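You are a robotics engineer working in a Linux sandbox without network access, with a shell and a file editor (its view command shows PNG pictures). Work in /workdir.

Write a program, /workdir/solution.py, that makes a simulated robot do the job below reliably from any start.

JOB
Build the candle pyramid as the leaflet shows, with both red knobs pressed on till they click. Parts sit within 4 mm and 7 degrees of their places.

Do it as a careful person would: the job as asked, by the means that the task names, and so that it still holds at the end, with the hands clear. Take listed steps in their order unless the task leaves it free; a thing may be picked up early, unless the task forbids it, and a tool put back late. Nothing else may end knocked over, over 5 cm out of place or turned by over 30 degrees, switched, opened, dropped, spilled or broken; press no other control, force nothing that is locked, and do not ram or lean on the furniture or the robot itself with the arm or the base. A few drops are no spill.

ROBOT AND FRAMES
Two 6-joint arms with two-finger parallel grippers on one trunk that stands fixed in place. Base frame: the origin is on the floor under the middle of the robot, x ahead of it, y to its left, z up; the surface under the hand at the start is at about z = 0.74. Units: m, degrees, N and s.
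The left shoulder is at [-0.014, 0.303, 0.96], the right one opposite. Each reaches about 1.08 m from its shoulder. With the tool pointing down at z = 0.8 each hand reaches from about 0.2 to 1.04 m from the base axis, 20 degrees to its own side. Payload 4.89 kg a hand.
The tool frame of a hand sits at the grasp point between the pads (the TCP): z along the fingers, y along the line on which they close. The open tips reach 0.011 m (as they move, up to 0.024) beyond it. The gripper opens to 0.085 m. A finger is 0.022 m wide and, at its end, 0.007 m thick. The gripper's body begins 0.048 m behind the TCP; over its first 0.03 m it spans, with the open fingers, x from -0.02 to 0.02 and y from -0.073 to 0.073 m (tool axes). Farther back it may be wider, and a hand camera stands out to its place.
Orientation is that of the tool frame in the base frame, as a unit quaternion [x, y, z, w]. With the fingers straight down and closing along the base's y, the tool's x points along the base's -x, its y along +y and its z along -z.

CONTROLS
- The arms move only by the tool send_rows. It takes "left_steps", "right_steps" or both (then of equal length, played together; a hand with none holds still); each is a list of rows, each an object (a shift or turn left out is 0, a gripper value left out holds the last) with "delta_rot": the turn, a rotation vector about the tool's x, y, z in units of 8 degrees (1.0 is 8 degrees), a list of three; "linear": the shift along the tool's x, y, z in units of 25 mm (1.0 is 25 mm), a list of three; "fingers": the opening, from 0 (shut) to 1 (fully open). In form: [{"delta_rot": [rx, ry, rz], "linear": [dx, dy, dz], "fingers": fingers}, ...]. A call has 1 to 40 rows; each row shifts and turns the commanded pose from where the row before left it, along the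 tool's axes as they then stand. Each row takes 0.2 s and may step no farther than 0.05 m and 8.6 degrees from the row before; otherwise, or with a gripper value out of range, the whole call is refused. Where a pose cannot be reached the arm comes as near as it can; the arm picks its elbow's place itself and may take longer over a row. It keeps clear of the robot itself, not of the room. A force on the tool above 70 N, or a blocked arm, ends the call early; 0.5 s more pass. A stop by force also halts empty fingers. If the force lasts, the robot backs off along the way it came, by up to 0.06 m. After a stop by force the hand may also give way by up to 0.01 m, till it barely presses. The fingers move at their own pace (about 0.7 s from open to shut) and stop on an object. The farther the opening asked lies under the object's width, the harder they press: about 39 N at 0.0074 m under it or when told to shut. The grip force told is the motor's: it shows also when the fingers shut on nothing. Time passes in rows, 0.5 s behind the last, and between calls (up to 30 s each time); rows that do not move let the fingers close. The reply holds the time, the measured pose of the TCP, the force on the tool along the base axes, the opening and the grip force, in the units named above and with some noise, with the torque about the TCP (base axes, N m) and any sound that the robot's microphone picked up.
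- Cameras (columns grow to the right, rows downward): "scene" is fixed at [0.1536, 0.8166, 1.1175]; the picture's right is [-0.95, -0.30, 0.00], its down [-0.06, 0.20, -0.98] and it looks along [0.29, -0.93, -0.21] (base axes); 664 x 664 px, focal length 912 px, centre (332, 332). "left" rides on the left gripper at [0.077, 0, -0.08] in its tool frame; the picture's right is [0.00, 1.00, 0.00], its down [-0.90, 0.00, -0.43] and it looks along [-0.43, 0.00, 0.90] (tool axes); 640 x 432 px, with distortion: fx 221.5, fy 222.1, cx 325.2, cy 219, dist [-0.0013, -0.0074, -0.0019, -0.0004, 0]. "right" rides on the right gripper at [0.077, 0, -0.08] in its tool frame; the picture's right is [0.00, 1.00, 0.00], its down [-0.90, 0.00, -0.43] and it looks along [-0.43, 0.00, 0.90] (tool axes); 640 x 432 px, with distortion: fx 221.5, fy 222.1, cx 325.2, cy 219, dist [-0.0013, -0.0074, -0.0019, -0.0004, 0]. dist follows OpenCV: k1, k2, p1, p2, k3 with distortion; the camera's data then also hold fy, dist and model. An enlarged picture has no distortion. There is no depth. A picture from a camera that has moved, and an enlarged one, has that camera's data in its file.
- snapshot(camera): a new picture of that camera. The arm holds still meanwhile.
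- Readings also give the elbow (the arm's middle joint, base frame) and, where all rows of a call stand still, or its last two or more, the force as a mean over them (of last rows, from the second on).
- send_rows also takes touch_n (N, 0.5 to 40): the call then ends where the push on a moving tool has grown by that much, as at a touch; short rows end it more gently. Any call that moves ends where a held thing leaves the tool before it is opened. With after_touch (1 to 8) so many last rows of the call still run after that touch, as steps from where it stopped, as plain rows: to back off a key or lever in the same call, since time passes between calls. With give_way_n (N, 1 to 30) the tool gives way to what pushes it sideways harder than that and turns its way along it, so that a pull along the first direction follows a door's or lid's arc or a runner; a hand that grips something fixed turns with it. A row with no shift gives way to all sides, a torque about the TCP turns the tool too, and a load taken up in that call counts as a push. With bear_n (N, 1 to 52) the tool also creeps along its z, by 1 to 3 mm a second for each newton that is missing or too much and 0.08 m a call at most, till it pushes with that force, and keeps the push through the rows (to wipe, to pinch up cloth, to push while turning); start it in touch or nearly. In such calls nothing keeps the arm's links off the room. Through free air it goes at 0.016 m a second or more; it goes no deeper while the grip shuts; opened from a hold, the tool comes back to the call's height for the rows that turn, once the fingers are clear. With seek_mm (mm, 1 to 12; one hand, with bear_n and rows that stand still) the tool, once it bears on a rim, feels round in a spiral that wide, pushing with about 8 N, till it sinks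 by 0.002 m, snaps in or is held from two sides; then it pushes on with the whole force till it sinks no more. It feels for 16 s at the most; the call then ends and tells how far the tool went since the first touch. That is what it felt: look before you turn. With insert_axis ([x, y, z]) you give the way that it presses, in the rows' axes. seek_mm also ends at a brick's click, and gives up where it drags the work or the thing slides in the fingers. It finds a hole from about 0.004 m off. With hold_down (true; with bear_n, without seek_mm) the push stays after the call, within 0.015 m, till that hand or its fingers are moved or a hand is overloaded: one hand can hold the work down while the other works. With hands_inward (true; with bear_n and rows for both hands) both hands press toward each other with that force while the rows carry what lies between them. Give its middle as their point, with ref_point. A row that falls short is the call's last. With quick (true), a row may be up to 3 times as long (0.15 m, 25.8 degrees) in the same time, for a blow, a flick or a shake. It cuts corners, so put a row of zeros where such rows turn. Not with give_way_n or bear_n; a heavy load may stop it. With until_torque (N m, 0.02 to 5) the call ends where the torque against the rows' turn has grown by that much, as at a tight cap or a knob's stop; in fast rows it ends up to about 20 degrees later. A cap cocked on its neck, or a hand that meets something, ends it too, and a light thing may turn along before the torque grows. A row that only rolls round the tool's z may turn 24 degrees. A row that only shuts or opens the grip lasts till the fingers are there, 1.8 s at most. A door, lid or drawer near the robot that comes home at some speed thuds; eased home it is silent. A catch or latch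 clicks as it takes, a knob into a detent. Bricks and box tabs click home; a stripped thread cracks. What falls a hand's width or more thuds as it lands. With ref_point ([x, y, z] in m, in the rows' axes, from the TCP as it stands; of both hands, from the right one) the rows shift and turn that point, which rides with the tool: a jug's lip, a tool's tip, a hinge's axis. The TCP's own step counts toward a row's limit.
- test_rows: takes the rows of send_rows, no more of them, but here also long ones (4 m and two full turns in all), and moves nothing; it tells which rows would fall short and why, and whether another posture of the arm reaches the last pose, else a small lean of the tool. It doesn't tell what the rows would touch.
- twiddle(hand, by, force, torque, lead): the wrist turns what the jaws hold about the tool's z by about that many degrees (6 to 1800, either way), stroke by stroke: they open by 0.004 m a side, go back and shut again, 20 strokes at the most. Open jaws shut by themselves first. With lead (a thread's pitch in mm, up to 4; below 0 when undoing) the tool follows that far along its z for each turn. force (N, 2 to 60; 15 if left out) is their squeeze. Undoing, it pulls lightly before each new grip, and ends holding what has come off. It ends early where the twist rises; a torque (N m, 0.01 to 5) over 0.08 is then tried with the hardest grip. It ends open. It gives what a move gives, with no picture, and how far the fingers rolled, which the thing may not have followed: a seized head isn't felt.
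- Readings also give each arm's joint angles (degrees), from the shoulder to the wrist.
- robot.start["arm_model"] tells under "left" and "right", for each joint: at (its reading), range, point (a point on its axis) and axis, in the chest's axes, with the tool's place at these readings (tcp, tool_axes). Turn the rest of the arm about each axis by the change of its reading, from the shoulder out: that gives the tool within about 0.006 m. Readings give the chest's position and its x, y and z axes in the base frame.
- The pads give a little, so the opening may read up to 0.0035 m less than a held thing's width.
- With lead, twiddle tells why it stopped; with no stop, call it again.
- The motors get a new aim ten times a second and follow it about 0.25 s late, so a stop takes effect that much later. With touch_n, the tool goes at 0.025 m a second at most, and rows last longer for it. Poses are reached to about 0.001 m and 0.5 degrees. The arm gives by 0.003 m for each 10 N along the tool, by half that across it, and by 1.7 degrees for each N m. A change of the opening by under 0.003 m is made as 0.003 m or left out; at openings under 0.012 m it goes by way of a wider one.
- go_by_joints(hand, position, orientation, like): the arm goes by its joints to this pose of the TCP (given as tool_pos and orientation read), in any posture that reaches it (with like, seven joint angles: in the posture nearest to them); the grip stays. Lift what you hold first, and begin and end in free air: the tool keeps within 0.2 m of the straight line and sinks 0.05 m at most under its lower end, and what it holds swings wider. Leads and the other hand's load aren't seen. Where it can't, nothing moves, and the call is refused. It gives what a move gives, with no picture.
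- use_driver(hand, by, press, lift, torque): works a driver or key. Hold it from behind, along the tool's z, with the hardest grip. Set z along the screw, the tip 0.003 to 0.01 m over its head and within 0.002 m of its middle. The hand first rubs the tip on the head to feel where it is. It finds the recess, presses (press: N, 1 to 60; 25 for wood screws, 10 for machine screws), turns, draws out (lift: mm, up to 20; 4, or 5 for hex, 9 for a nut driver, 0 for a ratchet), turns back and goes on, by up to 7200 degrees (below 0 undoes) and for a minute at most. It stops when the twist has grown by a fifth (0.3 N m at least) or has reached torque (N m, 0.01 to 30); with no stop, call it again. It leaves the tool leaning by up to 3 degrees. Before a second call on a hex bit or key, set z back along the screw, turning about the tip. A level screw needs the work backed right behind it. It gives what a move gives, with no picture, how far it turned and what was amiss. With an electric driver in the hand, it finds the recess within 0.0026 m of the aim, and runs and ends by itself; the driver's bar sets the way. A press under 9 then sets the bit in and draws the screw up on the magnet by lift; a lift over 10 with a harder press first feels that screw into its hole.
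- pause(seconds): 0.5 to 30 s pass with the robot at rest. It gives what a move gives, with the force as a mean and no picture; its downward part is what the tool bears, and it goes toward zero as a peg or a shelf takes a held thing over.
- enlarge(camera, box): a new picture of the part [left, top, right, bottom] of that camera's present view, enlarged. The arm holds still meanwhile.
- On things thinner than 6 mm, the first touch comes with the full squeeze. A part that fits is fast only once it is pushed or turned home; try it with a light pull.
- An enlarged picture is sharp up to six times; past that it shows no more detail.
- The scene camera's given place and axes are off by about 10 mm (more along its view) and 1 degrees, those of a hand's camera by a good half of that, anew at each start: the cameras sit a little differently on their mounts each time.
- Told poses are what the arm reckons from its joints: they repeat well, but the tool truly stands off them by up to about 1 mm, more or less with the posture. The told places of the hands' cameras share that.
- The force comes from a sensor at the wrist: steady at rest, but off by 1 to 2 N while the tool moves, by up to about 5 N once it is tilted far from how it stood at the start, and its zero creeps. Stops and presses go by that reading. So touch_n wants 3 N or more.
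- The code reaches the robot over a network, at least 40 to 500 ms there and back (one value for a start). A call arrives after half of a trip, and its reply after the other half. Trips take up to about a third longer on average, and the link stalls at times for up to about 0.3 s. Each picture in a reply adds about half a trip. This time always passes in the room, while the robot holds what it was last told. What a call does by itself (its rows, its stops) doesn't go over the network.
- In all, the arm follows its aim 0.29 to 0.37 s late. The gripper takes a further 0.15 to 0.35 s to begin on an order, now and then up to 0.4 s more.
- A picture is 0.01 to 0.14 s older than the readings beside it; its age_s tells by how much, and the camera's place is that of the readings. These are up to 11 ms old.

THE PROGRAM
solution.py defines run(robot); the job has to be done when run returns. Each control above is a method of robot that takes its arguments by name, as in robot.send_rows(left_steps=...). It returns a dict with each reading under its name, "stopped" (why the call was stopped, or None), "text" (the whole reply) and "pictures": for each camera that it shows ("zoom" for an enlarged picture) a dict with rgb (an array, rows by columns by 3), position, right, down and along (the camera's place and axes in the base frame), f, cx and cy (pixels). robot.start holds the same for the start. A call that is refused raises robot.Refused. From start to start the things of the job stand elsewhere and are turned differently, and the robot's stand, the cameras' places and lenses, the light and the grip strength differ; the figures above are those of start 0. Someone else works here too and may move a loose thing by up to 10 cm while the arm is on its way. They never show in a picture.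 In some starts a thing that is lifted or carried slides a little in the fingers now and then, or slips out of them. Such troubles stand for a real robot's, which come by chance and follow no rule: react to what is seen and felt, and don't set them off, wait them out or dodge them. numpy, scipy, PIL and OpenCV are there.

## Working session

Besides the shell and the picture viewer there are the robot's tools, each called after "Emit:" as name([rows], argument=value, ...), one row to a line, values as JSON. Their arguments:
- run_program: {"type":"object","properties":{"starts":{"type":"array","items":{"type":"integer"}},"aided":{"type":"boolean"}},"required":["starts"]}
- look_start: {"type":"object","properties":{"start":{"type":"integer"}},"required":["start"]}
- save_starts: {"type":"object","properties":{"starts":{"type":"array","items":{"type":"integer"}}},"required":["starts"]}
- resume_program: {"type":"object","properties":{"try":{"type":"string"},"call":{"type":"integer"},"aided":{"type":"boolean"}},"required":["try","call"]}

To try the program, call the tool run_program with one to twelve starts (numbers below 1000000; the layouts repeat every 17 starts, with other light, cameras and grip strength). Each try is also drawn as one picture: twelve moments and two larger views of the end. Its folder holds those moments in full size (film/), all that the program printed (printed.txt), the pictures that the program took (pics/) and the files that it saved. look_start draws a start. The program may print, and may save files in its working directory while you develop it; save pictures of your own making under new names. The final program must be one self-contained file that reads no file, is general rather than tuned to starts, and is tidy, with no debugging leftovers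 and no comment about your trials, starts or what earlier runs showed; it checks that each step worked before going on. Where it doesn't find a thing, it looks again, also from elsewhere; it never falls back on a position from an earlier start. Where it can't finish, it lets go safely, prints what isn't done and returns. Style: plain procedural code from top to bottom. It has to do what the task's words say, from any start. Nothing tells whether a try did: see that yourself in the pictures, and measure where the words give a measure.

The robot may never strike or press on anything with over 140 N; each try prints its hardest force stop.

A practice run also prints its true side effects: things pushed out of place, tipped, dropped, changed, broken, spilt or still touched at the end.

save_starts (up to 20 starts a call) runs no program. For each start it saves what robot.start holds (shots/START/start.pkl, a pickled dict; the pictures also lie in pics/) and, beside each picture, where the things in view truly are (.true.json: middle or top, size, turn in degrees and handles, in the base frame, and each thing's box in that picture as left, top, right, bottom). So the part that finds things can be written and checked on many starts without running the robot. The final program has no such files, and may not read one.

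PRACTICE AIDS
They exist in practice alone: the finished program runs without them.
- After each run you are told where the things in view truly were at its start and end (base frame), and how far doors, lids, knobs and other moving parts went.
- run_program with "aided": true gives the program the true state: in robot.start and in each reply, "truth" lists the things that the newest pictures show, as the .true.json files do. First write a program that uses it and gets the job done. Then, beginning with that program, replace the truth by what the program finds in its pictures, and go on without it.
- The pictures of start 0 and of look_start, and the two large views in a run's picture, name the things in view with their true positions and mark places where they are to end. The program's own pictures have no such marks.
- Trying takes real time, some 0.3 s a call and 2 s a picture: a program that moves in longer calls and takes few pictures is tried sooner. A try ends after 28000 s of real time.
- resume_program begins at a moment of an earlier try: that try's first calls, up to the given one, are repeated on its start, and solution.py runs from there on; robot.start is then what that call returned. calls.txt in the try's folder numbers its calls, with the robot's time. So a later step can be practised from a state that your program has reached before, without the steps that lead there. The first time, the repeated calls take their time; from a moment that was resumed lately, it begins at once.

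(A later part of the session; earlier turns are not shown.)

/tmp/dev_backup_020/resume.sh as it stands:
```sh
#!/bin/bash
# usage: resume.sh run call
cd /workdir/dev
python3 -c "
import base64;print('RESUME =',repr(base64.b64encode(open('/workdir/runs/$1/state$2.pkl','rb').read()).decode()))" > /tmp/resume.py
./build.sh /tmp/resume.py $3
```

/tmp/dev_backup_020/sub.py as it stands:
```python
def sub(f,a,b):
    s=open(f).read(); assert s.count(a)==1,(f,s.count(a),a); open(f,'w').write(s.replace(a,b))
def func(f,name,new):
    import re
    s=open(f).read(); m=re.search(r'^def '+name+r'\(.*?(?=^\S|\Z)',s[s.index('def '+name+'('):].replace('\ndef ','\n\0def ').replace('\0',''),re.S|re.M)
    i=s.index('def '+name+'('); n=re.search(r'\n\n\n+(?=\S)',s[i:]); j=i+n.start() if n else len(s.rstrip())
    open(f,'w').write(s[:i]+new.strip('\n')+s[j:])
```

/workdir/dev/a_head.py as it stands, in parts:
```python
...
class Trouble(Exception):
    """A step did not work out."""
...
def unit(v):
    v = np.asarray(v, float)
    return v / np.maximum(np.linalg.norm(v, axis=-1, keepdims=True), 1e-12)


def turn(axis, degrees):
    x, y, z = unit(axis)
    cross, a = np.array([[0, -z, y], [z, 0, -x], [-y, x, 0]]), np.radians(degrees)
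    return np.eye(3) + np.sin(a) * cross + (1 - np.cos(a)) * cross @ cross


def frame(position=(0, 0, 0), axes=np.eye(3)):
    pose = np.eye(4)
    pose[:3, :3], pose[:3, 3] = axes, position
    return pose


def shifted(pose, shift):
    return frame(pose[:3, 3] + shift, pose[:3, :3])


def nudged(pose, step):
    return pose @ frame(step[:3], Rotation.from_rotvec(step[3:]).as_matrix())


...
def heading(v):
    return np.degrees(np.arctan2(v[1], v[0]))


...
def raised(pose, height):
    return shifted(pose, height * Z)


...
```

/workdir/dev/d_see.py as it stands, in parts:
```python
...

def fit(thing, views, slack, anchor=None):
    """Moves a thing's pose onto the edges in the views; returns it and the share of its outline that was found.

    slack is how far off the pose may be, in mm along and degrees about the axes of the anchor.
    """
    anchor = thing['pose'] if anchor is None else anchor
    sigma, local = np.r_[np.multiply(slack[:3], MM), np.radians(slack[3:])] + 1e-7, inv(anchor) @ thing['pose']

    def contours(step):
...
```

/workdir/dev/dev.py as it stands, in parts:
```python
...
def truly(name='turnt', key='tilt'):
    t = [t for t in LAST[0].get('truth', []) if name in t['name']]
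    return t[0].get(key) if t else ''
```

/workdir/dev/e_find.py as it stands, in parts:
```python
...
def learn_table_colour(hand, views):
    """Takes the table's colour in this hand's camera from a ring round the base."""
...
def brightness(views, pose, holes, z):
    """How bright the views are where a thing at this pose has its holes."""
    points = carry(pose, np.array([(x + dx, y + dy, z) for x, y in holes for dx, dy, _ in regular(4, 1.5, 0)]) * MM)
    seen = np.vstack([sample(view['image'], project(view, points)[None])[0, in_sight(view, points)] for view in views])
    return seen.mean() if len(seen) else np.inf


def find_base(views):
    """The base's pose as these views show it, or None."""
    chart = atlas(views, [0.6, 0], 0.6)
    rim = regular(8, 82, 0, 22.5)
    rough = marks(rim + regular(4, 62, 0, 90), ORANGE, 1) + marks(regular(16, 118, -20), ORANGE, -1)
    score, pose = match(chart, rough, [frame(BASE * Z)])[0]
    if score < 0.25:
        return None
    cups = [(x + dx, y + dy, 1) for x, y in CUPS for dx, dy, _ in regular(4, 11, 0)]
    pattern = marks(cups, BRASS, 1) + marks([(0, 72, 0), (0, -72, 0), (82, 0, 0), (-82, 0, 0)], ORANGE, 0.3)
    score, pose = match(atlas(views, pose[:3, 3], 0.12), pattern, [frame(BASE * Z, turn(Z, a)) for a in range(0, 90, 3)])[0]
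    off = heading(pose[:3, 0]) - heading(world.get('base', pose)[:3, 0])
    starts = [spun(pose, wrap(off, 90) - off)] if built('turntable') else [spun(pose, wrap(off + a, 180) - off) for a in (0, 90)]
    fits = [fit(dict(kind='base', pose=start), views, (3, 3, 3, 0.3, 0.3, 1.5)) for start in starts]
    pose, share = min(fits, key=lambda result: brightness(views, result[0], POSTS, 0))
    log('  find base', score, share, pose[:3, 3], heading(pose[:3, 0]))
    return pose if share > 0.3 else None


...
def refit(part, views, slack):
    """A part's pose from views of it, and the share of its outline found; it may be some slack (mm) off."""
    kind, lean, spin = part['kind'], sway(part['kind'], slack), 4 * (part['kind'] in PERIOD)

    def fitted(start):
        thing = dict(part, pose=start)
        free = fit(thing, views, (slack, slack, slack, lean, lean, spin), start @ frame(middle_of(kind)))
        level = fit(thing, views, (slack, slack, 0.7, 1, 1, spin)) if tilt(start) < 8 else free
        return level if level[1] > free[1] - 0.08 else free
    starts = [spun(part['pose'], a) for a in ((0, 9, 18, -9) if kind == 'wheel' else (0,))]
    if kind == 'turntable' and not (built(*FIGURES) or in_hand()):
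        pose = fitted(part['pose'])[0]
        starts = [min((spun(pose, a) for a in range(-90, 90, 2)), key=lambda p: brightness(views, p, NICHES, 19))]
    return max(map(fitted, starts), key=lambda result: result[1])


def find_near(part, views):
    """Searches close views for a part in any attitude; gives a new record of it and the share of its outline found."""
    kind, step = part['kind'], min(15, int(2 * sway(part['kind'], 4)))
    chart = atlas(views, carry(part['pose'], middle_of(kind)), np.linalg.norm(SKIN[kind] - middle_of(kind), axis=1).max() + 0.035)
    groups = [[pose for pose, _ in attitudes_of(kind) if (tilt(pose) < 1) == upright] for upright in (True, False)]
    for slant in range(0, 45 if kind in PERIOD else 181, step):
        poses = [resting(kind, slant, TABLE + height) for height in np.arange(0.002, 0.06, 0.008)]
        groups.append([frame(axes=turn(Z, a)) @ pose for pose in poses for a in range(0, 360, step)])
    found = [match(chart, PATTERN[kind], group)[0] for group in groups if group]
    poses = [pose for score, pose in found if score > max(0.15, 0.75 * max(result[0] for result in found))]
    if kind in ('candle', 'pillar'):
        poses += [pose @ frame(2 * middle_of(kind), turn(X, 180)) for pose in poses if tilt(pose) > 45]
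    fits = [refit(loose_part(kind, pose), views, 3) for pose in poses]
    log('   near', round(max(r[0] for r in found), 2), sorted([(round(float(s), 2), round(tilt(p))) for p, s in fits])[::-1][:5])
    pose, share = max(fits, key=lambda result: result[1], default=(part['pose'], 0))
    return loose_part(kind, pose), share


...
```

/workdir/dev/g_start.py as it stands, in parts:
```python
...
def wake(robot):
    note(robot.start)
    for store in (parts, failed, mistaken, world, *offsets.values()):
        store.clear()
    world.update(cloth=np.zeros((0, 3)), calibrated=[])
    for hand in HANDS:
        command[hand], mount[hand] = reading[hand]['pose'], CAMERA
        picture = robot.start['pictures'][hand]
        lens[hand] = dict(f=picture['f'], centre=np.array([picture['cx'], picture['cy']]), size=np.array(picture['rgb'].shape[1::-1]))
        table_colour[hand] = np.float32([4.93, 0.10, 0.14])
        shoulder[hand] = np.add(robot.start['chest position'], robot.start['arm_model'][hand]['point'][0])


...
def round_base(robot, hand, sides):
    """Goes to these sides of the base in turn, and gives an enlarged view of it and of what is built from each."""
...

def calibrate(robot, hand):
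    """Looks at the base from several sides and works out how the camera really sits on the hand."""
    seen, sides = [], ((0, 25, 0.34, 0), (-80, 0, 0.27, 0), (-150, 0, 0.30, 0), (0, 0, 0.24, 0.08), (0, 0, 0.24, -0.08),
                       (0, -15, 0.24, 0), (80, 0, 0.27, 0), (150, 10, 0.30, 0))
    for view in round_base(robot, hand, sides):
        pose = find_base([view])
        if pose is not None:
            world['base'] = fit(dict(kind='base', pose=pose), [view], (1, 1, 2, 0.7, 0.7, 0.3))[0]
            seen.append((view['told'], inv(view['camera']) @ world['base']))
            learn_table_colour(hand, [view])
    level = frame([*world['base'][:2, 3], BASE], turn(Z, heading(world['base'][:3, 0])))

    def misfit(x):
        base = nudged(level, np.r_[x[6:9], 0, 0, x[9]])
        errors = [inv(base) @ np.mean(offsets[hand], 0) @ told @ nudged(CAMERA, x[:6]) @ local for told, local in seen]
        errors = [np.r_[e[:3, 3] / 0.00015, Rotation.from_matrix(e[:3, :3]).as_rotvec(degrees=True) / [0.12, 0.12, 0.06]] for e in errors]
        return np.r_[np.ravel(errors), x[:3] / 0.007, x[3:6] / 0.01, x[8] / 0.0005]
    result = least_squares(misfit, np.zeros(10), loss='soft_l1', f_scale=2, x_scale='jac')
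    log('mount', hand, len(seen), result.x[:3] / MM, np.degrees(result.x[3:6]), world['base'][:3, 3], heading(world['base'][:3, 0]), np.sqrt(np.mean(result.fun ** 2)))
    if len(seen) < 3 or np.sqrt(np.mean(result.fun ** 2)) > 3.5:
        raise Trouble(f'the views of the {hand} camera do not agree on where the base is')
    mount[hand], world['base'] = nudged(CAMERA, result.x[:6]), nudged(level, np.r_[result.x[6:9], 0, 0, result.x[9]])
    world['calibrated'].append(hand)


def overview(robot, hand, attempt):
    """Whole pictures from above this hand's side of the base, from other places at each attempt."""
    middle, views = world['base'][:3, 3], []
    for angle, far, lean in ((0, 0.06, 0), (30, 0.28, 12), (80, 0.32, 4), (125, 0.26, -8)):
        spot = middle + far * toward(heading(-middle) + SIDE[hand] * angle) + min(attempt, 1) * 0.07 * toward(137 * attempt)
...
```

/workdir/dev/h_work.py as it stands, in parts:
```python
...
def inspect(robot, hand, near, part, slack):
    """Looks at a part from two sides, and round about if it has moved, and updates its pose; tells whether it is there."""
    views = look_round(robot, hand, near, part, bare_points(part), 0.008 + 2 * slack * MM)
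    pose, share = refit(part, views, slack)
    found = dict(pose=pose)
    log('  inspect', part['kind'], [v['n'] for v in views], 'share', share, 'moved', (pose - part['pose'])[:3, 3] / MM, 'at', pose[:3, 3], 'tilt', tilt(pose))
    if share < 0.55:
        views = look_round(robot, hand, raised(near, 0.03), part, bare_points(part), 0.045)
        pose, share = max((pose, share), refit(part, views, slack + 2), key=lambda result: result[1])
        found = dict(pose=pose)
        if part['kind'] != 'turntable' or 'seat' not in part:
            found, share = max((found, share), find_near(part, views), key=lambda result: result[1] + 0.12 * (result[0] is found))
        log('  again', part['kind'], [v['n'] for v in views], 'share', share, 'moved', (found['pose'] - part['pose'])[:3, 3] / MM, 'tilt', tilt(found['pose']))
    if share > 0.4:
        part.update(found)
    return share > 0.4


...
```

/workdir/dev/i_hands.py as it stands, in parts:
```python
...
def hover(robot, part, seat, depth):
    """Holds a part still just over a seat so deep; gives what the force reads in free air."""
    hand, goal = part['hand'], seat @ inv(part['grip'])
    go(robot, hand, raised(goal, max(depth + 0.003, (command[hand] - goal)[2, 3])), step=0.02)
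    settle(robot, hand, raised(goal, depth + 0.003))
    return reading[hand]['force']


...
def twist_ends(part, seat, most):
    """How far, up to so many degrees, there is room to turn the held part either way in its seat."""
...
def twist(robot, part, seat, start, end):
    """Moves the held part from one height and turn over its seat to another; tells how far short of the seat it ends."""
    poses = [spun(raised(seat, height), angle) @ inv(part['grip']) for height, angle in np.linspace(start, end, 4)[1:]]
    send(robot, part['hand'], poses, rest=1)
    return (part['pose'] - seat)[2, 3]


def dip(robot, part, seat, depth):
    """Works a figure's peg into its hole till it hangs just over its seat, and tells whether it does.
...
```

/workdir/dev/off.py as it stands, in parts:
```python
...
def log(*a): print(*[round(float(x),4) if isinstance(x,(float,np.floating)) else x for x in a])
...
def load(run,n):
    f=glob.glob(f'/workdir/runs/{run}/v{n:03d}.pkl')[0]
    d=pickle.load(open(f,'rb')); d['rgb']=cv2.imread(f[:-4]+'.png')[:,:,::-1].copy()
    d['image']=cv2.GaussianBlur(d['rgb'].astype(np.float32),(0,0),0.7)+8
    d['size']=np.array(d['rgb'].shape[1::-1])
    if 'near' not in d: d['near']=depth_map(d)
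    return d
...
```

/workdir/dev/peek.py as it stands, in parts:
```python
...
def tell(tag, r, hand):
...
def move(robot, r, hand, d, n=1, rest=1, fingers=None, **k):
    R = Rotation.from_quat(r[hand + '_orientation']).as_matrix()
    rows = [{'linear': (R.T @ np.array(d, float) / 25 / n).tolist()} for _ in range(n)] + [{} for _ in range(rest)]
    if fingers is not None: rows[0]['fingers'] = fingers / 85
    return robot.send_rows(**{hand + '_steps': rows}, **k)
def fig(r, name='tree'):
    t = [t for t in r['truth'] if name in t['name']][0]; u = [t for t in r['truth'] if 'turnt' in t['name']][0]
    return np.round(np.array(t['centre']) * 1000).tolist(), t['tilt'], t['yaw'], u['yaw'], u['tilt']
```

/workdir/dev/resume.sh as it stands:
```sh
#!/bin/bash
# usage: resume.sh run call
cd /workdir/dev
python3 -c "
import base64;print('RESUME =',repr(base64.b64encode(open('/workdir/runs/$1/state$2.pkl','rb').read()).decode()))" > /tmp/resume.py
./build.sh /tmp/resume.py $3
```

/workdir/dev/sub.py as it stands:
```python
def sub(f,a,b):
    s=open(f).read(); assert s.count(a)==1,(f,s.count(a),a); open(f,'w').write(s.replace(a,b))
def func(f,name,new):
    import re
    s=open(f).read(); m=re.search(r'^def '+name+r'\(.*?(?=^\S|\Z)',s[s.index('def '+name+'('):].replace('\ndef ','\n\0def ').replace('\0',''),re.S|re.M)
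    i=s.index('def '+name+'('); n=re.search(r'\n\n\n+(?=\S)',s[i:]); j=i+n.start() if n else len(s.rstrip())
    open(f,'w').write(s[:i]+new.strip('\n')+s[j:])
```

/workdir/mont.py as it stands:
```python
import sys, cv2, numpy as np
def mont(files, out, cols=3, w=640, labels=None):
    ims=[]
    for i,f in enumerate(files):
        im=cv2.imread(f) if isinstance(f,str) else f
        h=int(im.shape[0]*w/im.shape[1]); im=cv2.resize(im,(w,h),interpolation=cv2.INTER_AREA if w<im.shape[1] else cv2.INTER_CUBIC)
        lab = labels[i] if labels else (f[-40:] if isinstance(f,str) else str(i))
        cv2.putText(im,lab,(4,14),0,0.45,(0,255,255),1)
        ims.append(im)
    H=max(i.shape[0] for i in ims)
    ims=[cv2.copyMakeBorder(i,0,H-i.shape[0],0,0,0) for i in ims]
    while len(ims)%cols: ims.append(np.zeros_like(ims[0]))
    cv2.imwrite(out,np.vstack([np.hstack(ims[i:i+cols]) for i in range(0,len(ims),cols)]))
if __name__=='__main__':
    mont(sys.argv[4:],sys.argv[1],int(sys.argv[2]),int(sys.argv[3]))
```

Emit:
resume_program(try="045_start218", call=189, aided=true)

```text
start 218: the program ran to its end; ended at 396 s after 102 calls; force stops 0; side effects: pyramid snowman is still touched; picture: runs/046_start218/film.png
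truly, at the start (base frame, m): pyramid base middle [0.668, 0.152, 0.751], turned -115.0 degrees; thin candle middle [0.448, 0.322, 0.778], turned -53.0 degrees; thin candle middle [0.49, 0.266, 0.778], turned -53.0 degrees; thin candle middle [0.493, 0.355, 0.778], turned -53.0 degrees; thin candle middle [0.535, 0.299, 0.778], turned -53.0 degrees; turned pillar middle [0.524, 0.409, 0.814], turned -53.0 degrees; turned pillar middle [0.596, 0.313, 0.814], turned -53.0 degrees; wooden tree middle [0.403, 0.288, 0.778], turned -53.0 degrees; wooden snowman middle [0.525, 0.146, 0.751], turned 41.0 degrees; thin spindle middle [0.56, 0.361, 0.817], turned -53.0 degrees; white turntable middle [0.792, -0.035, 0.767], turned -45.0 degrees; green beam middle [0.762, -0.122, 0.764], turned -45.0 degrees; vane wheel middle [1.002, -0.081, 0.778], turned 46.0 degrees; round knob middle [0.841, -0.134, 0.768], turned 135.0 degrees; round knob middle [0.868, -0.241, 0.768], turned 129.0 degrees; green t-shirt middle [0.65, 0.522, 0.775], its own corners (two of the hem, then the upper outer ends) [[0.596, 0.438, 0.742], [0.669, 0.492, 0.741], [0.75, 0.523, 0.741], [0.556, 0.567, 0.741]], the middle of its top edge [0.691, 0.618, 0.748], 22% lying open
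truly, at the end (base frame, m): pyramid base middle [0.668, 0.152, 0.751], turned -115.0 degrees; thin candle middle [0.448, 0.322, 0.778], turned -53.0 degrees; thin candle middle [0.49, 0.266, 0.778], turned -53.0 degrees; thin candle middle [0.493, 0.355, 0.778], turned -53.0 degrees; thin candle middle [0.535, 0.299, 0.778], turned -53.0 degrees; turned pillar middle [0.524, 0.409, 0.814], turned -53.0 degrees; turned pillar middle [0.595, 0.313, 0.814], turned -53.0 degrees; wooden tree middle [0.697, 0.139, 0.791], turned -17.0 degrees; wooden snowman middle [0.637, 0.167, 0.8], turned 50.0 degrees; thin spindle middle [0.56, 0.361, 0.817], turned -53.0 degrees; white turntable middle [0.668, 0.153, 0.771], turned -115.0 degrees; green beam middle [0.762, -0.122, 0.764], turned -45.0 degrees; vane wheel middle [1.002, -0.081, 0.778], turned 46.0 degrees; round knob middle [0.841, -0.134, 0.768], turned 135.0 degrees; round knob middle [0.868, -0.241, 0.768], turned 129.0 degrees; small peg board middle [0.491, 0.31, 0.749], turned -53.0 degrees
start [623.8, 165.7, 805.2] [-0.4, -0.9, 0.5] 0.0239 36.4 [('base', [668, 152, 751, -115.0, 0]), ('tree', [698, 139, 791, None, 0]), ('snow', [638, 167, 800, None, 0]), ('turnt', [668, 153, 771, -115.0, 0])] 
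0 0 [623.8, 165.7, 805.2] [-0.5, -0.9, 0.4] ([698.0, 139.0, 791.0], 0, -18.0, -115.0, 0)
0 1 [623.6, 165.6, 804.4] [-0.4, -1.3, 0.3] ([698.0, 139.0, 791.0], 0, -18.0, -115.0, 0)
0 2 [623.6, 165.6, 804.3] [-0.2, -1.2, 0.6] ([698.0, 139.0, 791.0], 0, -18.0, -115.0, 0)
0 3 [623.6, 165.5, 803.2] [-0.3, -0.6, 0.6] ([698.0, 139.0, 791.0], 0, -18.0, -115.0, 0)
0 4 [623.5, 165.5, 803.1] [-0.4, -0.7, 0.7] ([698.0, 139.0, 791.0], 0, -18.0, -115.0, 0)
0 5 [623.8, 165.5, 802.2] [0.0, -1.1, 0.5] ([698.0, 139.0, 791.0], 0, -18.0, -115.0, 0)
0 6 [623.7, 165.6, 802.2] [-0.6, -1.2, 0.4] ([698.0, 139.0, 791.0], 0, -18.0, -115.0, 0)
0 7 [623.6, 165.9, 801.2] [-0.7, -1.2, 0.8] ([698.0, 139.0, 791.0], 0, -18.0, -115.0, 0)
0 8 [623.6, 165.9, 801.1] [-0.4, -1.1, 0.4] ([698.0, 139.0, 791.0], 0, -18.0, -115.0, 0)
0 9 [623.6, 165.7, 800.1] [-0.2, -1.0, 0.7] ([698.0, 139.0, 791.0], 0, -18.0, -115.0, 0)
0 10 [623.6, 165.7, 800.0] [-0.2, -0.8, 0.4] ([698.0, 139.0, 791.0], 0, -18.0, -115.0, 0)
0 11 [623.8, 165.7, 799.2] [-0.6, -0.9, 0.5] ([698.0, 139.0, 791.0], 0, -18.0, -115.0, 0)
0 12 [623.8, 165.7, 799.1] [-0.5, -0.9, 0.7] ([698.0, 139.0, 791.0], 0, -18.0, -115.0, 0)
0 13 [623.8, 165.7, 798.1] [-0.4, -1.2, 0.4] ([698.0, 139.0, 791.0], 0, -18.0, -115.0, 0)
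0 14 [623.8, 165.7, 798.2] [-0.3, -1.3, 0.5] ([698.0, 139.0, 791.0], 0, -18.0, -115.0, 0)
0 15 [623.6, 165.7, 797.1] [-0.5, -0.7, 0.8] ([698.0, 138.0, 791.0], 0, -18.0, -115.0, 0)
up ([697.0, 139.0, 791.0], 0, -18.0, -115.0, 0)
up ([697.0, 138.0, 791.0], 0, -18.0, -115.0, 0)
up ([697.0, 138.0, 791.0], 0, -19.0, -116.0, 0)
up ([697.0, 138.0, 791.0], 0, -19.0, -116.0, 0)
up ([697.0, 138.0, 791.0], 0, -19.0, -116.0, 0)
up ([697.0, 139.0, 791.0], 0, -17.0, -115.0, 0)
```

```bash
cd /workdir/dev && cat peek.py > ../solution.py && cat >> ../solution.py <<'EOF'
def run(robot):
    r = tell('start', robot.start, 'left'); out = []
    for k in range(8): r = move(robot, r, 'left', (0, 0, -1), rest=0)
    for c in range(40):
        n = 0
        while n < 5:
            r = move(robot, r, 'left', (0, 0, -1), rest=0); n += 1
            t = fig(r)
            if r['left_contact_force'][2] > 1.7 or t[4] or t[1]: break
        out.append(f"{r['left_tool_pos'][2] * 1000:.1f}:{r['left_contact_force'][2]}:{t[4]}")
        if t[1] > 5: print('POP down', c, t); break
        r = move(robot, r, 'left', (0, 0, 2), n=2, rest=0); t = fig(r)
        if t[1] > 5: print('POP up', c, t); break
    print(' '.join(out), fig(r))
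EOF
```

```text
(no output)
```

Emit:
resume_program(try="045_start218", call=189, aided=true)

```text
start 218: the program ran to its end; ended at 427 s after 129 calls; force stops 0; side effects: pyramid snowman is still touched; picture: runs/047_start218/film.png
truly, at the start (base frame, m): pyramid base middle [0.668, 0.152, 0.751], turned -115.0 degrees; thin candle middle [0.448, 0.322, 0.778], turned -53.0 degrees; thin candle middle [0.49, 0.266, 0.778], turned -53.0 degrees; thin candle middle [0.493, 0.355, 0.778], turned -53.0 degrees; thin candle middle [0.535, 0.299, 0.778], turned -53.0 degrees; turned pillar middle [0.524, 0.409, 0.814], turned -53.0 degrees; turned pillar middle [0.596, 0.313, 0.814], turned -53.0 degrees; wooden tree middle [0.403, 0.288, 0.778], turned -53.0 degrees; wooden snowman middle [0.525, 0.146, 0.751], turned 41.0 degrees; thin spindle middle [0.56, 0.361, 0.817], turned -53.0 degrees; white turntable middle [0.792, -0.035, 0.767], turned -45.0 degrees; green beam middle [0.762, -0.122, 0.764], turned -45.0 degrees; vane wheel middle [1.002, -0.081, 0.778], turned 46.0 degrees; round knob middle [0.841, -0.134, 0.768], turned 135.0 degrees; round knob middle [0.868, -0.241, 0.768], turned 129.0 degrees; green t-shirt middle [0.65, 0.522, 0.775], its own corners (two of the hem, then the upper outer ends) [[0.596, 0.438, 0.742], [0.669, 0.492, 0.741], [0.75, 0.523, 0.741], [0.556, 0.567, 0.741]], the middle of its top edge [0.691, 0.618, 0.748], 22% lying open
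truly, at the end (base frame, m): pyramid base middle [0.668, 0.152, 0.751], turned -115.0 degrees; thin candle middle [0.448, 0.322, 0.778], turned -53.0 degrees; thin candle middle [0.49, 0.266, 0.778], turned -53.0 degrees; thin candle middle [0.493, 0.355, 0.778], turned -53.0 degrees; turned pillar middle [0.524, 0.409, 0.814], turned -53.0 degrees; turned pillar middle [0.595, 0.313, 0.814], turned -53.0 degrees; wooden tree middle [0.697, 0.139, 0.791], turned -18.0 degrees; wooden snowman middle [0.637, 0.167, 0.791], turned 50.0 degrees; thin spindle middle [0.56, 0.361, 0.817], turned -53.0 degrees; white turntable middle [0.668, 0.153, 0.771], turned -115.0 degrees; green beam middle [0.762, -0.122, 0.764], turned -45.0 degrees; vane wheel middle [1.002, -0.081, 0.778], turned 46.0 degrees; round knob middle [0.841, -0.134, 0.768], turned 135.0 degrees; round knob middle [0.868, -0.241, 0.768], turned 129.0 degrees; small peg board middle [0.491, 0.31, 0.749], turned -53.0 degrees; large peg board middle [0.866, -0.06, 0.749], turned -45.0 degrees
start [623.8, 165.7, 805.2] [-0.4, -0.9, 0.5] 0.0239 36.4 [('base', [668, 152, 751, -115.0, 0]), ('tree', [698, 139, 791, None, 0]), ('snow', [638, 167, 800, None, 0]), ('turnt', [668, 153, 771, -115.0, 0])] 
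795.7:2.2:0 795.7:3.3:0 795.7:3.7:0 795.5:3.5:0 795.7:3.5:0 795.7:3.6:0 795.5:3.6:0 795.7:3.5:0 795.5:3.4:0 795.6:3.4:0 795.7:3.3:0 795.6:3.2:0 795.6:3.4:0 795.6:3.5:0 795.5:3.1:0 795.5:3.2:0 795.5:3.2:0 795.5:3.5:0 795.5:1.8:0 795.6:3.1:0 795.5:2.6:1 795.4:3.0:1 795.5:3.2:1 795.6:3.7:1 795.6:3.4:1 795.6:3.6:1 795.6:3.6:1 795.6:1.8:0 795.5:3.7:1 795.4:1.9:0 795.5:3.5:1 795.4:3.9:1 795.6:3.5:1 795.5:3.5:1 795.5:3.6:1 795.5:2.1:0 795.6:3.2:1 795.4:3.6:1 795.4:3.1:1 795.2:2.8:1 ([697.0, 139.0, 791.0], 0, -18.0, -115.0, 0)
```

```bash
cd /workdir/dev && cat > /tmp/e.py <<'EOF'
from sub import *
func('i_hands.py', 'dip', '''def dip(robot, part, seat, depth):
    """Works a figure's peg into its hole till its foot barely touches the turntable, and tells whether it does.

    The turntable tips if it is borne on, and a figure that is jolted or dropped may jump out of its hole.
    """
    hand, idle = part['hand'], hover(robot, part, seat, depth)
    state, step, jams = (depth + 0.003, 0), 0.002, 0
    for angle in twist_ends(part, seat, 8) * 14:
        start, state = state, (state[0] - step, angle)
        short = twist(robot, part, seat, start, state)
        touching = reading[hand]['force'][2] - idle[2] > 1.8
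        twists.append((round(short / MM, 1), round(reading[hand]['force'][2] - idle[2], 1), truly()))
        step, jams = 0 if touching else min(short, 0.0006 if short > depth - 0.002 else 0.0011), jams + touching
        if jams > 3 or short < (0.0015 if touching else 0.0005):
            break
    log('  dip', (part['pose'] - seat)[:3, 3] / MM, ' '.join(':'.join(map(str, t)) for t in twists)); twists.clear()
    return short < 0.0015
''')
EOF
PYTHONPATH=. python3 /tmp/e.py; cat > /tmp/x.py <<'EOF'
def insert(robot, part, seat, depth):
    hand = part['hand']; rng = np.random.default_rng(2)
    yaw0 = truly('turnt', 'yaw'); ahead = unit((seat - world['base'])[:3, 3] * [1, 1, 0])
    for k in range(24):
        s = frame(axes=turn(Z, truly('turnt', 'yaw') - yaw0)) @ shifted(seat, -world['base'][:3, 3]); o = rng.uniform(-0.9, 0.9, 2)
        aim = frame(s[:3, 3] + world['base'][:3, 3] + (o[0] * ahead + o[1] * np.cross(ahead, Z)) * MM, seat[:3, :3])
        ok = dip(robot, part, aim, depth); a = truly('tree')
        go(robot, hand, raised(command[hand], depth + 0.003 - (part['pose'] - seat)[2, 3]), step=0.002, rest=1)
        log('==', o, ok, 'yaw', truly('turnt', 'yaw'), 'tree', a, truly('tree'))
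        if truly('tree') > 5: break
    raise SystemExit
EOF
./resume.sh 036_start218 152 /tmp/x.py
```

```text
1908 ../solution.py
```

Emit:
resume_program(try="036_start218", call=152, aided=true)

```text
start 218: the program ran to its end; ended at 321 s after 58 calls; force stops 0; side effects: pyramid snowman is still touched; picture: runs/048_start218/film.png
truly, at the start (base frame, m): pyramid base middle [0.668, 0.152, 0.751], turned -115.0 degrees; thin candle middle [0.448, 0.322, 0.778], turned -53.0 degrees; thin candle middle [0.49, 0.266, 0.778], turned -53.0 degrees; thin candle middle [0.493, 0.355, 0.778], turned -53.0 degrees; thin candle middle [0.535, 0.299, 0.778], turned -53.0 degrees; turned pillar middle [0.524, 0.409, 0.814], turned -53.0 degrees; turned pillar middle [0.596, 0.313, 0.814], turned -53.0 degrees; wooden tree middle [0.403, 0.288, 0.778], turned -53.0 degrees; wooden snowman middle [0.525, 0.146, 0.751], turned 41.0 degrees; thin spindle middle [0.56, 0.361, 0.817], turned -53.0 degrees; white turntable middle [0.792, -0.035, 0.767], turned -45.0 degrees; green beam middle [0.762, -0.122, 0.764], turned -45.0 degrees; vane wheel middle [1.002, -0.081, 0.778], turned 46.0 degrees; round knob middle [0.841, -0.134, 0.768], turned 135.0 degrees; round knob middle [0.868, -0.241, 0.768], turned 129.0 degrees; green t-shirt middle [0.65, 0.522, 0.775], its own corners (two of the hem, then the upper outer ends) [[0.596, 0.438, 0.742], [0.669, 0.492, 0.741], [0.75, 0.523, 0.741], [0.556, 0.567, 0.741]], the middle of its top edge [0.691, 0.618, 0.748], 22% lying open
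truly, at the end (base frame, m): pyramid base middle [0.668, 0.152, 0.751], turned -115.0 degrees; thin candle middle [0.448, 0.322, 0.779], turned -52.0 degrees; thin candle middle [0.49, 0.266, 0.778], turned -53.0 degrees; thin candle middle [0.493, 0.355, 0.778], turned -53.0 degrees; thin candle middle [0.535, 0.299, 0.778], turned -53.0 degrees; turned pillar middle [0.524, 0.409, 0.814], turned -53.0 degrees; turned pillar middle [0.595, 0.313, 0.814], turned -53.0 degrees; wooden tree middle [0.762, 0.109, 0.751], turned -179.0 degrees; wooden snowman middle [0.637, 0.165, 0.799], turned 58.0 degrees; thin spindle middle [0.56, 0.361, 0.817], turned -53.0 degrees; white turntable middle [0.668, 0.153, 0.771], turned -112.0 degrees; green beam middle [0.762, -0.122, 0.764], turned -45.0 degrees; vane wheel middle [1.002, -0.081, 0.778], turned 46.0 degrees; round knob middle [0.841, -0.134, 0.768], turned 135.0 degrees; round knob middle [0.868, -0.241, 0.768], turned 129.0 degrees; small peg board middle [0.491, 0.31, 0.749], turned -53.0 degrees
```

```bash
cd /workdir/runs && tail -n +6 $(ls -d 0*_start218 | tail -1)/log.txt | cut -c1-260
```

```text
[267|175]   inspect turntable [42, 43] share 0.75 moved [-0.39 -0.1  -0.4 ] at [0.67 0.15 0.75] tilt 0.19
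[270|178]    grip 44 0.84 0.85
[270|178]   grip 44 share 0.84 shift [-0.02  0.11 -0.45] foot [-0.1   0.02 -0.45] turn [-0.25  0.24  0.  ]
[294|193]   dip [ 0.74 -0.59  0.49] 9.0:-0.5:0 8.8:-0.6:0 7.9:-0.6:0 7.0:-0.9:0 6.6:-0.1:0 5.9:-0.2:0 5.7:-0.6:0 4.6:-0.4:0 4.2:-0.7:0 2.8:-0.3:0 1.3:-0.1:0 0.5:1.6:0 0.5:3.7:0
[296|194] == [-0.43 -0.36] True yaw -112.0 tree 0 0
[319|209]   dip [0.66 0.48 0.55] 8.3:0.4:0 8.0:0.0:0 7.5:0.1:0 7.1:1.1:1 5.7:0.2:0 4.9:0.8:0 4.9:0.7:0 3.2:0.9:0 1.7:0.5:0 1.0:0.2:0 0.5:1.9:0
[321|210] == [ 0.57 -0.73] True yaw -112.0 tree 99 99
[321|210] real 101.01
```

```bash
cd /workdir/dev && cat peek.py > ../solution.py && cat >> ../solution.py <<'EOF'
def run(robot):
    r = tell('start', robot.start, 'left'); out = []
    A = np.array([-0.906, 0.423, 0]); T = np.array([0.423, 0.906, 0])
    for k in range(7): r = move(robot, r, 'left', (0, 0, -1), rest=0)
    def show(tag):
        t = fig(r); u = [x for x in r['truth'] if 'turnt' in x['name']][0]
        out.append(f"{tag}[{np.dot(r['left_tool_pos'], A) * 1000 + 495:.1f} F{np.dot(r['left_contact_force'], A):.1f} tt{t[4]} y{t[3]:.0f} fig{t[1]}/{t[2]}]")
        return t[1] > 5
    for name, D, amp in (('tan', T, 2.0), ('rad', A, 1.0), ('RAD', A, 1.6)):
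        for c in range(10):
            for tag, d in (('+', amp), ('-', -2 * amp), ('0', amp)):
                r = move(robot, r, 'left', D * d, n=2, rest=0)
                if show(tag): print(name, c, 'POP', ' '.join(out[-9:])); return
        print(name, ' '.join(out[-6:]))
EOF
```

```text
(no output)
```

Emit:
resume_program(try="045_start218", call=189, aided=true)

```text
start 218: the program ran to its end; ended at 341 s after 45 calls; force stops 0; side effects: pyramid snowman is still touched; picture: runs/049_start218/film.png
truly, at the start (base frame, m): pyramid base middle [0.668, 0.152, 0.751], turned -115.0 degrees; thin candle middle [0.448, 0.322, 0.778], turned -53.0 degrees; thin candle middle [0.49, 0.266, 0.778], turned -53.0 degrees; thin candle middle [0.493, 0.355, 0.778], turned -53.0 degrees; thin candle middle [0.535, 0.299, 0.778], turned -53.0 degrees; turned pillar middle [0.524, 0.409, 0.814], turned -53.0 degrees; turned pillar middle [0.596, 0.313, 0.814], turned -53.0 degrees; wooden tree middle [0.403, 0.288, 0.778], turned -53.0 degrees; wooden snowman middle [0.525, 0.146, 0.751], turned 41.0 degrees; thin spindle middle [0.56, 0.361, 0.817], turned -53.0 degrees; white turntable middle [0.792, -0.035, 0.767], turned -45.0 degrees; green beam middle [0.762, -0.122, 0.764], turned -45.0 degrees; vane wheel middle [1.002, -0.081, 0.778], turned 46.0 degrees; round knob middle [0.841, -0.134, 0.768], turned 135.0 degrees; round knob middle [0.868, -0.241, 0.768], turned 129.0 degrees; green t-shirt middle [0.65, 0.522, 0.775], its own corners (two of the hem, then the upper outer ends) [[0.596, 0.438, 0.742], [0.669, 0.492, 0.741], [0.75, 0.523, 0.741], [0.556, 0.567, 0.741]], the middle of its top edge [0.691, 0.618,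 0.748], 22% lying open
truly, at the end (base frame, m): pyramid base middle [0.667, 0.153, 0.751], turned -115.0 degrees; thin candle middle [0.448, 0.322, 0.778], turned -53.0 degrees; thin candle middle [0.49, 0.266, 0.778], turned -53.0 degrees; thin candle middle [0.493, 0.355, 0.778], turned -53.0 degrees; turned pillar middle [0.524, 0.409, 0.814], turned -53.0 degrees; turned pillar middle [0.595, 0.313, 0.814], turned -53.0 degrees; wooden tree middle [0.699, 0.142, 0.793], turned -14.0 degrees; wooden snowman middle [0.638, 0.169, 0.793], turned 50.0 degrees; thin spindle middle [0.56, 0.361, 0.817], turned -53.0 degrees; white turntable middle [0.667, 0.153, 0.771], turned -120.0 degrees; green beam middle [0.762, -0.122, 0.764], turned -45.0 degrees; vane wheel middle [1.002, -0.081, 0.778], turned 46.0 degrees; round knob middle [0.841, -0.134, 0.768], turned 135.0 degrees; round knob middle [0.868, -0.241, 0.768], turned 129.0 degrees; small peg board middle [0.491, 0.31, 0.749], turned -53.0 degrees; large peg board middle [0.866, -0.06, 0.749], turned -45.0 degrees
start [623.8, 165.7, 805.2] [-0.4, -0.9, 0.5] 0.0239 36.4 [('base', [668, 152, 751, -115.0, 0]), ('tree', [698, 139, 791, None, 0]), ('snow', [638, 167, 800, None, 0]), ('turnt', [668, 153, 771, -115.0, 0])] 
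tan +[1.2 F-2.8 tt0 y-121 fig0/-24.0] -[1.1 F-0.3 tt0 y-115 fig0/-18.0] 0[1.2 F0.2 tt0 y-117 fig0/-20.0] +[1.2 F-2.1 tt1 y-121 fig1/-24.0] -[1.4 F-0.5 tt0 y-115 fig0/-18.0] 0[1.1 F-0.5 tt0 y-117 fig0/-19.0]
rad 2 POP 0[1.1 F-0.5 tt0 y-117 fig0/-19.0] +[1.8 F-3.0 tt1 y-117 fig1/-20.0] -[0.8 F-0.2 tt0 y-118 fig0/-20.0] 0[1.5 F-0.6 tt0 y-118 fig0/-20.0] +[1.8 F-2.6 tt1 y-117 fig1/-20.0] -[0.7 F-0.2 tt0 y-118 fig0/-20.0] 0[1.5 F-0.8 tt0 y-118 fig0/-20.0] +[2.0 F-2.0 tt4 y-117 fig4/-20.0] -[0.9 F0.0 tt0 y-120 fig15/-14.0]
```

```bash
cd /workdir/dev && head -32 ../runs/036_start206/log.txt | cut -c1-200; cat off.py | head -70; cat t32.py | head -20
```

```text
[3|3]   find base 0.75 0.81 [0.73 0.02 0.76] -48.01
[10|8]   find base 0.83 0.3 [0.71 0.01 0.76] -47.74
[14|11]   find base 0.89 0.97 [0.73 0.02 0.75] -48.04
[18|14]   find base 0.88 0.87 [0.73 0.03 0.75] -48.1
[24|17]   find base 0.96 0.72 [0.73 0.02 0.75] -47.98
[27|20]   find base 0.86 0.27 [0.73 0.01 0.76] -47.83
[30|23]   find base 0.99 0.94 [0.72 0.01 0.75] -47.96
[34|26]   find base 0.93 0.91 [0.72 0.02 0.75] -48.06
[38|29]   find base 0.92 0.91 [0.73 0.03 0.75] -47.98
[38|29] mount right 7 [ 3.4   6.68 -6.87] [-0.3   0.28  0.27] [0.73 0.03 0.75] -48.01 19.58
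[38|29] TROUBLE the views of the right camera do not agree on where the base is
[41|31]   find base 0.2 0.19 [0.7  0.08 0.76] -15.14
[41|32]   find base 0.85 0.44 [0.73 0.03 0.76] -47.74
[47|35]   find base 0.85 0.38 [0.72 0.01 0.76] -47.54
[51|38]   find base 0.91 0.97 [0.73 0.02 0.75] -48.06
[55|41]   find base 0.84 0.85 [0.73 0.03 0.75] -48.09
[61|44]   find base 0.98 0.72 [0.73 0.02 0.75] -47.97
[64|47]   find base 0.81 0.94 [0.73 0.02 0.75] -48.05
[67|50]   find base 1.01 0.94 [0.73 0.02 0.75] -48.02
[71|53]   find base 0.94 0.91 [0.72 0.02 0.75] -48.05
[75|56]   find base 0.94 0.9 [0.73 0.03 0.75] -47.97
[75|56] mount right 8 [ 3.17  6.33 -6.66] [-0.34  0.33  0.27] [0.73 0.03 0.75] -47.99 17.57
[75|56] TROUBLE the views of the right camera do not agree on where the base is
[78|58]   find base 0.2 0.29 [0.7  0.08 0.76] -14.93
[78|59]   find base 0.81 0.41 [0.73 0.03 0.76] -47.81
[84|62]   find base 0.87 0.34 [0.72 0.01 0.76] -47.46
[88|65]   find base 0.89 0.98 [0.73 0.02 0.75] -48.04
[92|68]   find base 0.83 0.83 [0.73 0.03 0.75] -48.07
[97|71]   find base 0.99 0.68 [0.73 0.02 0.75] -47.91
[101|74]   find base 0.81 0.29 [0.73 0.01 0.76] -48.58
[103|77]   find base 1.01 0.95 [0.73 0.01 0.75] -47.98
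[107|80]   find base 0.94 0.9 [0.72 0.02 0.75] -48.04
import glob,sys,pickle,json,time
for _f in sorted(glob.glob('/workdir/dev/[a-k]_*.py')): exec(compile(open(_f).read(),_f,'exec'))
np.set_printoptions(precision=4,suppress=True,linewidth=200)
def log(*a): print(*[round(float(x),4) if isinstance(x,(float,np.floating)) else x for x in a])
shoulder.update(left=np.array([.06,.42,.96]),right=np.array([.06,-.42,.96])); mount.update(left=CAMERA,right=CAMERA)
def load(run,n):
    f=glob.glob(f'/workdir/runs/{run}/v{n:03d}.pkl')[0]
    d=pickle.load(open(f,'rb')); d['rgb']=cv2.imread(f[:-4]+'.png')[:,:,::-1].copy()
    d['image']=cv2.GaussianBlur(d['rgb'].astype(np.float32),(0,0),0.7)+8
    d['size']=np.array(d['rgb'].shape[1::-1])
    if 'near' not in d: d['near']=depth_map(d)
    return d
def draw(view,pts,im=None,col=(0,255,0),scale=1):
    if im is None: im=cv2.resize(view['rgb'][:,:,::-1],None,fx=scale,fy=scale,interpolation=cv2.INTER_CUBIC)
    for u in project(view,pts): cv2.circle(im,tuple(np.round(((u+.5)*scale-.5)*16).astype(int).clip(-99999,99999).tolist()),12,col,-1,cv2.LINE_AA,4)
    return im
def overlay(view,kind,pose,im=None,col=(255,255,0),scale=1,others=()):
    P=carry(pose,outline(kind,carry(inv(pose),view['camera'][:3,3])/MM)[:,:3]*MM)
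    return draw(view,P[in_sight(view,P)],im,col,scale)
def truth(s):
    T={}
    for c in ('scene','left','right'):
        for t in json.load(open(f'/workdir/shots/{s%17}/pics/000_{c}.true.json'))['things']: T[(t['name'],tuple(t['centre']))]=t
    return list(T.values())
sys.path.append('/workdir')
from mont import mont
def state(run):
    d=glob.glob(f'/workdir/runs/{run}')[0]
    st=pickle.load(open(d+'/state.pkl','rb')); mount.update(st['mount']); table_colour.update(st['table']); world.clear(); world['base']=st['base']; parts.clear(); shoulder.update(st['shoulder'])
    import re
    ns=[int(x) for l in open(d+'/log.txt') if 'overview' in l for x in re.findall(r'\d+',l.split('overview')[1])]
    V=[load(run,n) for n in ns]
    for h in HANDS: learn_table_colour(h,[v for v in V if v['hand']==h])
    return V
NAMES={'thin candle':'candle','turned pillar':'pillar','wooden tree':'tree','wooden snowman':'snowman','thin spindle':'spindle','white turntable':'turntable','green beam':'beam','vane wheel':'wheel','round knob':'knob'}
MID={'candle':31.5,'pillar':66,'tree':27.5,'snowman':26.5,'spindle':70,'turntable':19.5,'beam':6,'wheel':20,'knob':10.5}
def err(s,kind,pose):
    c=carry(pose,MID[kind]*MM*Z); T=[t for t in truth(s) if NAMES.get(t['name'])==kind]
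    if not T: return -1.
    return min(np.linalg.norm(c-t['centre']) for t in T)/MM
for _h in HANDS: lens[_h]=dict(f=221.5,centre=np.array([325.,219]),size=np.array([640,432])); command[_h]=frame([.4,-.6*SIDE[_h],1.06],pointing(0)); reading[_h]=dict(pose=command[_h],width=.085,squeeze=0)
def scatter(sets,title='',W=620,H=520):
    A=np.vstack([s[0] for s in sets if len(s[0])]); lo,hi=A.min(0),A.max(0); pad=(hi-lo)*.04+1e-9; lo=lo-pad; hi=hi+pad
    im=np.full((H,W,3),255,np.uint8); f=lambda p:(int((p[0]-lo[0])/(hi[0]-lo[0])*W),int(H-(p[1]-lo[1])/(hi[1]-lo[1])*H))
    for k in (0,1):
        st=10**np.floor(np.log10((hi-lo)[k]/3)); st*=5 if (hi-lo)[k]/st>20 else 2 if (hi-lo)[k]/st>12 else 1
        for x in np.arange(np.ceil(lo[k]/st)*st,hi[k],st):
            a,b=((x,lo[1]),(x,hi[1])) if k==0 else ((lo[0],x),(hi[0],x)); cv2.line(im,f(a),f(b),(220,220,220)); cv2.putText(im,f'{x:.3g}',(f(a)[0]+2,f(a)[1]-3),0,.4,(0,0,0))
    for P,c,r in sets:
        for p in P: cv2.circle(im,f(p),r,c,-1)
    cv2.putText(im,title,(200,14),0,.55,(0,0,0)); return im
def loadstate(run,call):
    S,t=pickle.load(open(f'/workdir/runs/{run}/state{call}.pkl','rb'))
    for k in S:
        if isinstance(S[k],dict): globals()[k].clear(); globals()[k].update(S[k])
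        else: globals()[k][:]=S[k]
    for p in parts:
        if 'seat' in p: p['seat']=next(s for s in SEATS if s[0]==p['seat'][0] and s[2][:2]==p['seat'][2][:2])
def dry():
    g=globals(); g['test']=lambda *a:''
    def send(robot,hand,poses,width=None,**k):
        for i,p in enumerate(poses):
            a,s,l=posture(hand,p); print('   ',i+1,hand,p[:3,3].round(3),a.round(),round(s,3),reachable(hand,p),'wrist',l[0,:3].round(2))
        if poses: command[hand]=poses[-1]; reading[hand]['pose']=poses[-1]
    g['send']=send
    class Stop(Exception): pass
    def look(*a,**k): print('look'); return None
    g['look']=look
from off import *
import off
def views_of(run,ns):
    V=[load(run,n) for n in ns]; world.clear(); world.update(V[-1]['world']); world['cloth']=np.zeros((0,3)); parts.clear(); mount.update(V[-1]['mounts'])
    for h in HANDS: learn_table_colour(h,[v for v in V if v['hand']==h])
    return V
if __name__=='__main__':
    V=views_of('021_start3',[8,9,10,11,18,19,20,21]); off.log=lambda *a:None; find_all(V); off.log=print
    parts[:]=[p for p in parts if p['kind']!='snowman']
    ch=atlas(V,world['base'][:3,3],0.55); F=find_loose(ch,'snowman',4)
    ims=[]
    for p in F[:2]:
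        print(p['pose'][:3,3],refit(p,V,3)[1])
        for v in V[4:]:
            im=overlay(v,'snowman',p['pose'],scale=3); u=((project(v,carry(p['pose'],0.026*Z))+.5)*3).astype(int)
            ims.append(cv2.getRectSubPix(im,(240,240),(float(u[0]),float(u[1]))))
    mont(ims,'/workdir/v/m.png',4,300)
```

```bash
cd /workdir/dev && cat > /tmp/e.py <<'EOF'
from sub import *
sub('e_find.py', """    fits = [fit(dict(kind='base', pose=start), views, (3, 3, 3, 0.3, 0.3, 1.5)) for start in starts]
    pose, share = min(fits, key=lambda result: brightness(views, result[0], POSTS, 0))
""", """    shifts = np.outer((0, -0.011, 0.011) if len(views) == 1 else 0, unit(pose[:3, 3] - views[0]['camera'][:3, 3]))
    fits = [[fit(dict(kind='base', pose=shifted(start, shift)), views, (3, 3, 3, 0.3, 0.3, 1.5)) for shift in shifts] for start in starts]
    pose, share = min(map(best_fit, fits), key=lambda result: brightness(views, result[0], POSTS, 0))
""")
sub('d_see.py', """def fit(thing, views""", """def best_fit(results):
    return max(results, key=lambda result: result[1])


def fit(thing, views""")
sub('e_find.py', "    return max(map(fitted, starts), key=lambda result: result[1])", "    return best_fit(map(fitted, starts))")
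sub('e_find.py', "pose, share = max(fits, key=lambda result: result[1], default=(part['pose'], 0))", "pose, share = best_fit([(part['pose'], 0), *fits])")
sub('h_work.py', "pose, share = max((pose, share), refit(part, views, slack + 2), key=lambda result: result[1])", "pose, share = best_fit([(pose, share), refit(part, views, slack + 2)])")
func('g_start.py', 'calibrate', '''def calibrate(robot, hand):
    """Looks at the base from several sides and works out how the camera really sits on the hand."""
    seen, sides = [], ((0, 25, 0.34, 0), (-80, 0, 0.27, 0), (-150, 0, 0.30, 0), (0, 0, 0.24, 0.08), (0, 0, 0.24, -0.08),
                       (0, -15, 0.24, 0), (80, 0, 0.27, 0), (150, 10, 0.30, 0))
    for view in round_base(robot, hand, sides):
        pose = find_base([view])
        pose, share = (None, 0) if pose is None else fit(dict(kind='base', pose=pose), [view], (1, 1, 2, 0.7, 0.7, 0.3))
        if share > 0.5:
            world['base'] = pose
            seen.append((view['told'], inv(view['camera']) @ pose))
            learn_table_colour(hand, [view])
    level = frame([*world['base'][:2, 3], BASE], turn(Z, heading(world['base'][:3, 0])))

    def misfit(x):
        base = nudged(level, np.r_[x[6:9], 0, 0, x[9]])
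        errors = [inv(base) @ np.mean(offsets[hand], 0) @ told @ nudged(CAMERA, x[:6]) @ local for told, local in seen]
        errors = [np.r_[e[:3, 3] / 0.00015, Rotation.from_matrix(e[:3, :3]).as_rotvec(degrees=True) / [0.12, 0.12, 0.06]] for e in errors]
        return np.r_[np.ravel(errors), x[:3] / 0.007, x[3:6] / 0.01, x[8] / 0.0005]
    while len(seen) >= 4:
        result = least_squares(misfit, np.zeros(10), loss='soft_l1', f_scale=2, x_scale='jac')
        errors = np.sqrt(np.mean(result.fun[:-7].reshape(-1, 6) ** 2, axis=1))
        log('mount', hand, len(seen), result.x[:3] / MM, np.degrees(result.x[3:6]), world['base'][:3, 3], heading(world['base'][:3, 0]), errors)
        if errors.max() < 5:
            mount[hand], world['base'] = nudged(CAMERA, result.x[:6]), nudged(level, np.r_[result.x[6:9], 0, 0, result.x[9]])
            world['calibrated'].append(hand)
            return
        del seen[errors.argmax()]
    raise Trouble(f'the views of the {hand} camera do not agree on where the base is')
''')
EOF
PYTHONPATH=. python3 /tmp/e.py; cat > t45.py <<'EOF'
from off import *
import off
run='036_start206'
V=[load(run,n) for n in range(1,10)]
world.clear(); world.update(V[1]['world']); world['calibrated']=[]; table_colour.update(V[1]['table'])
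for v in V[1:]: offsets['right'].append(v['tool'] @ inv(v['told']))
off.round_base=lambda *a: V[1:]
t=time.time(); calibrate(None,'right'); print(time.time()-t)
EOF
python3 t45.py; grep -h "mount" ../runs/0[23]*/log.txt | awk '{print $4, $NF}' | sort | uniq -c | sort -k3 -n | awk '{printf "%s/%s ", $2, $3}'
```

```text
  find base 0.8257 0.8385 [0.7311 0.0167 0.7464] -48.0357
  find base 0.8946 0.9795 [0.7347 0.0186 0.7469] -48.0342
  find base 0.8831 0.9788 [0.7336 0.0261 0.747 ] -48.1003
  find base 0.9573 0.9268 [0.727  0.0153 0.7488] -48.0323
  find base 0.8613 0.9826 [0.7269 0.0154 0.7467] -48.0654
  find base 0.9887 0.9357 [0.7245 0.0142 0.7496] -47.9604
  find base 0.9286 0.9168 [0.7221 0.0223 0.7475] -48.0602
  find base 0.9174 0.9112 [0.7289 0.0291 0.7476] -47.9788
mount right 8 [ 2.9554  6.9964 -8.5483] [-0.3537  0.385   0.2718] [0.7289 0.029  0.7474] -48.006 [0.8101 0.8003 0.6524 1.1029 0.4617 0.9615 0.4455 1.4598]
4.651316165924072
8/0.54 8/0.61 8/0.66 7/0.67 8/0.67 8/0.68 5/0.71 6/0.71 8/0.72 8/0.73 7/0.77 6/0.8 8/0.8 6/0.82 8/0.82 6/0.87 6/0.88 8/0.89 8/0.93 6/0.94 6/0.95 5/0.96 8/1.01 6/1.02 6/1.05 8/1.05 6/1.14 6/1.18 8/1.45 8/17.55 8/17.57 7/17.59 7/18.05 6/19.11 7/19.58 
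```

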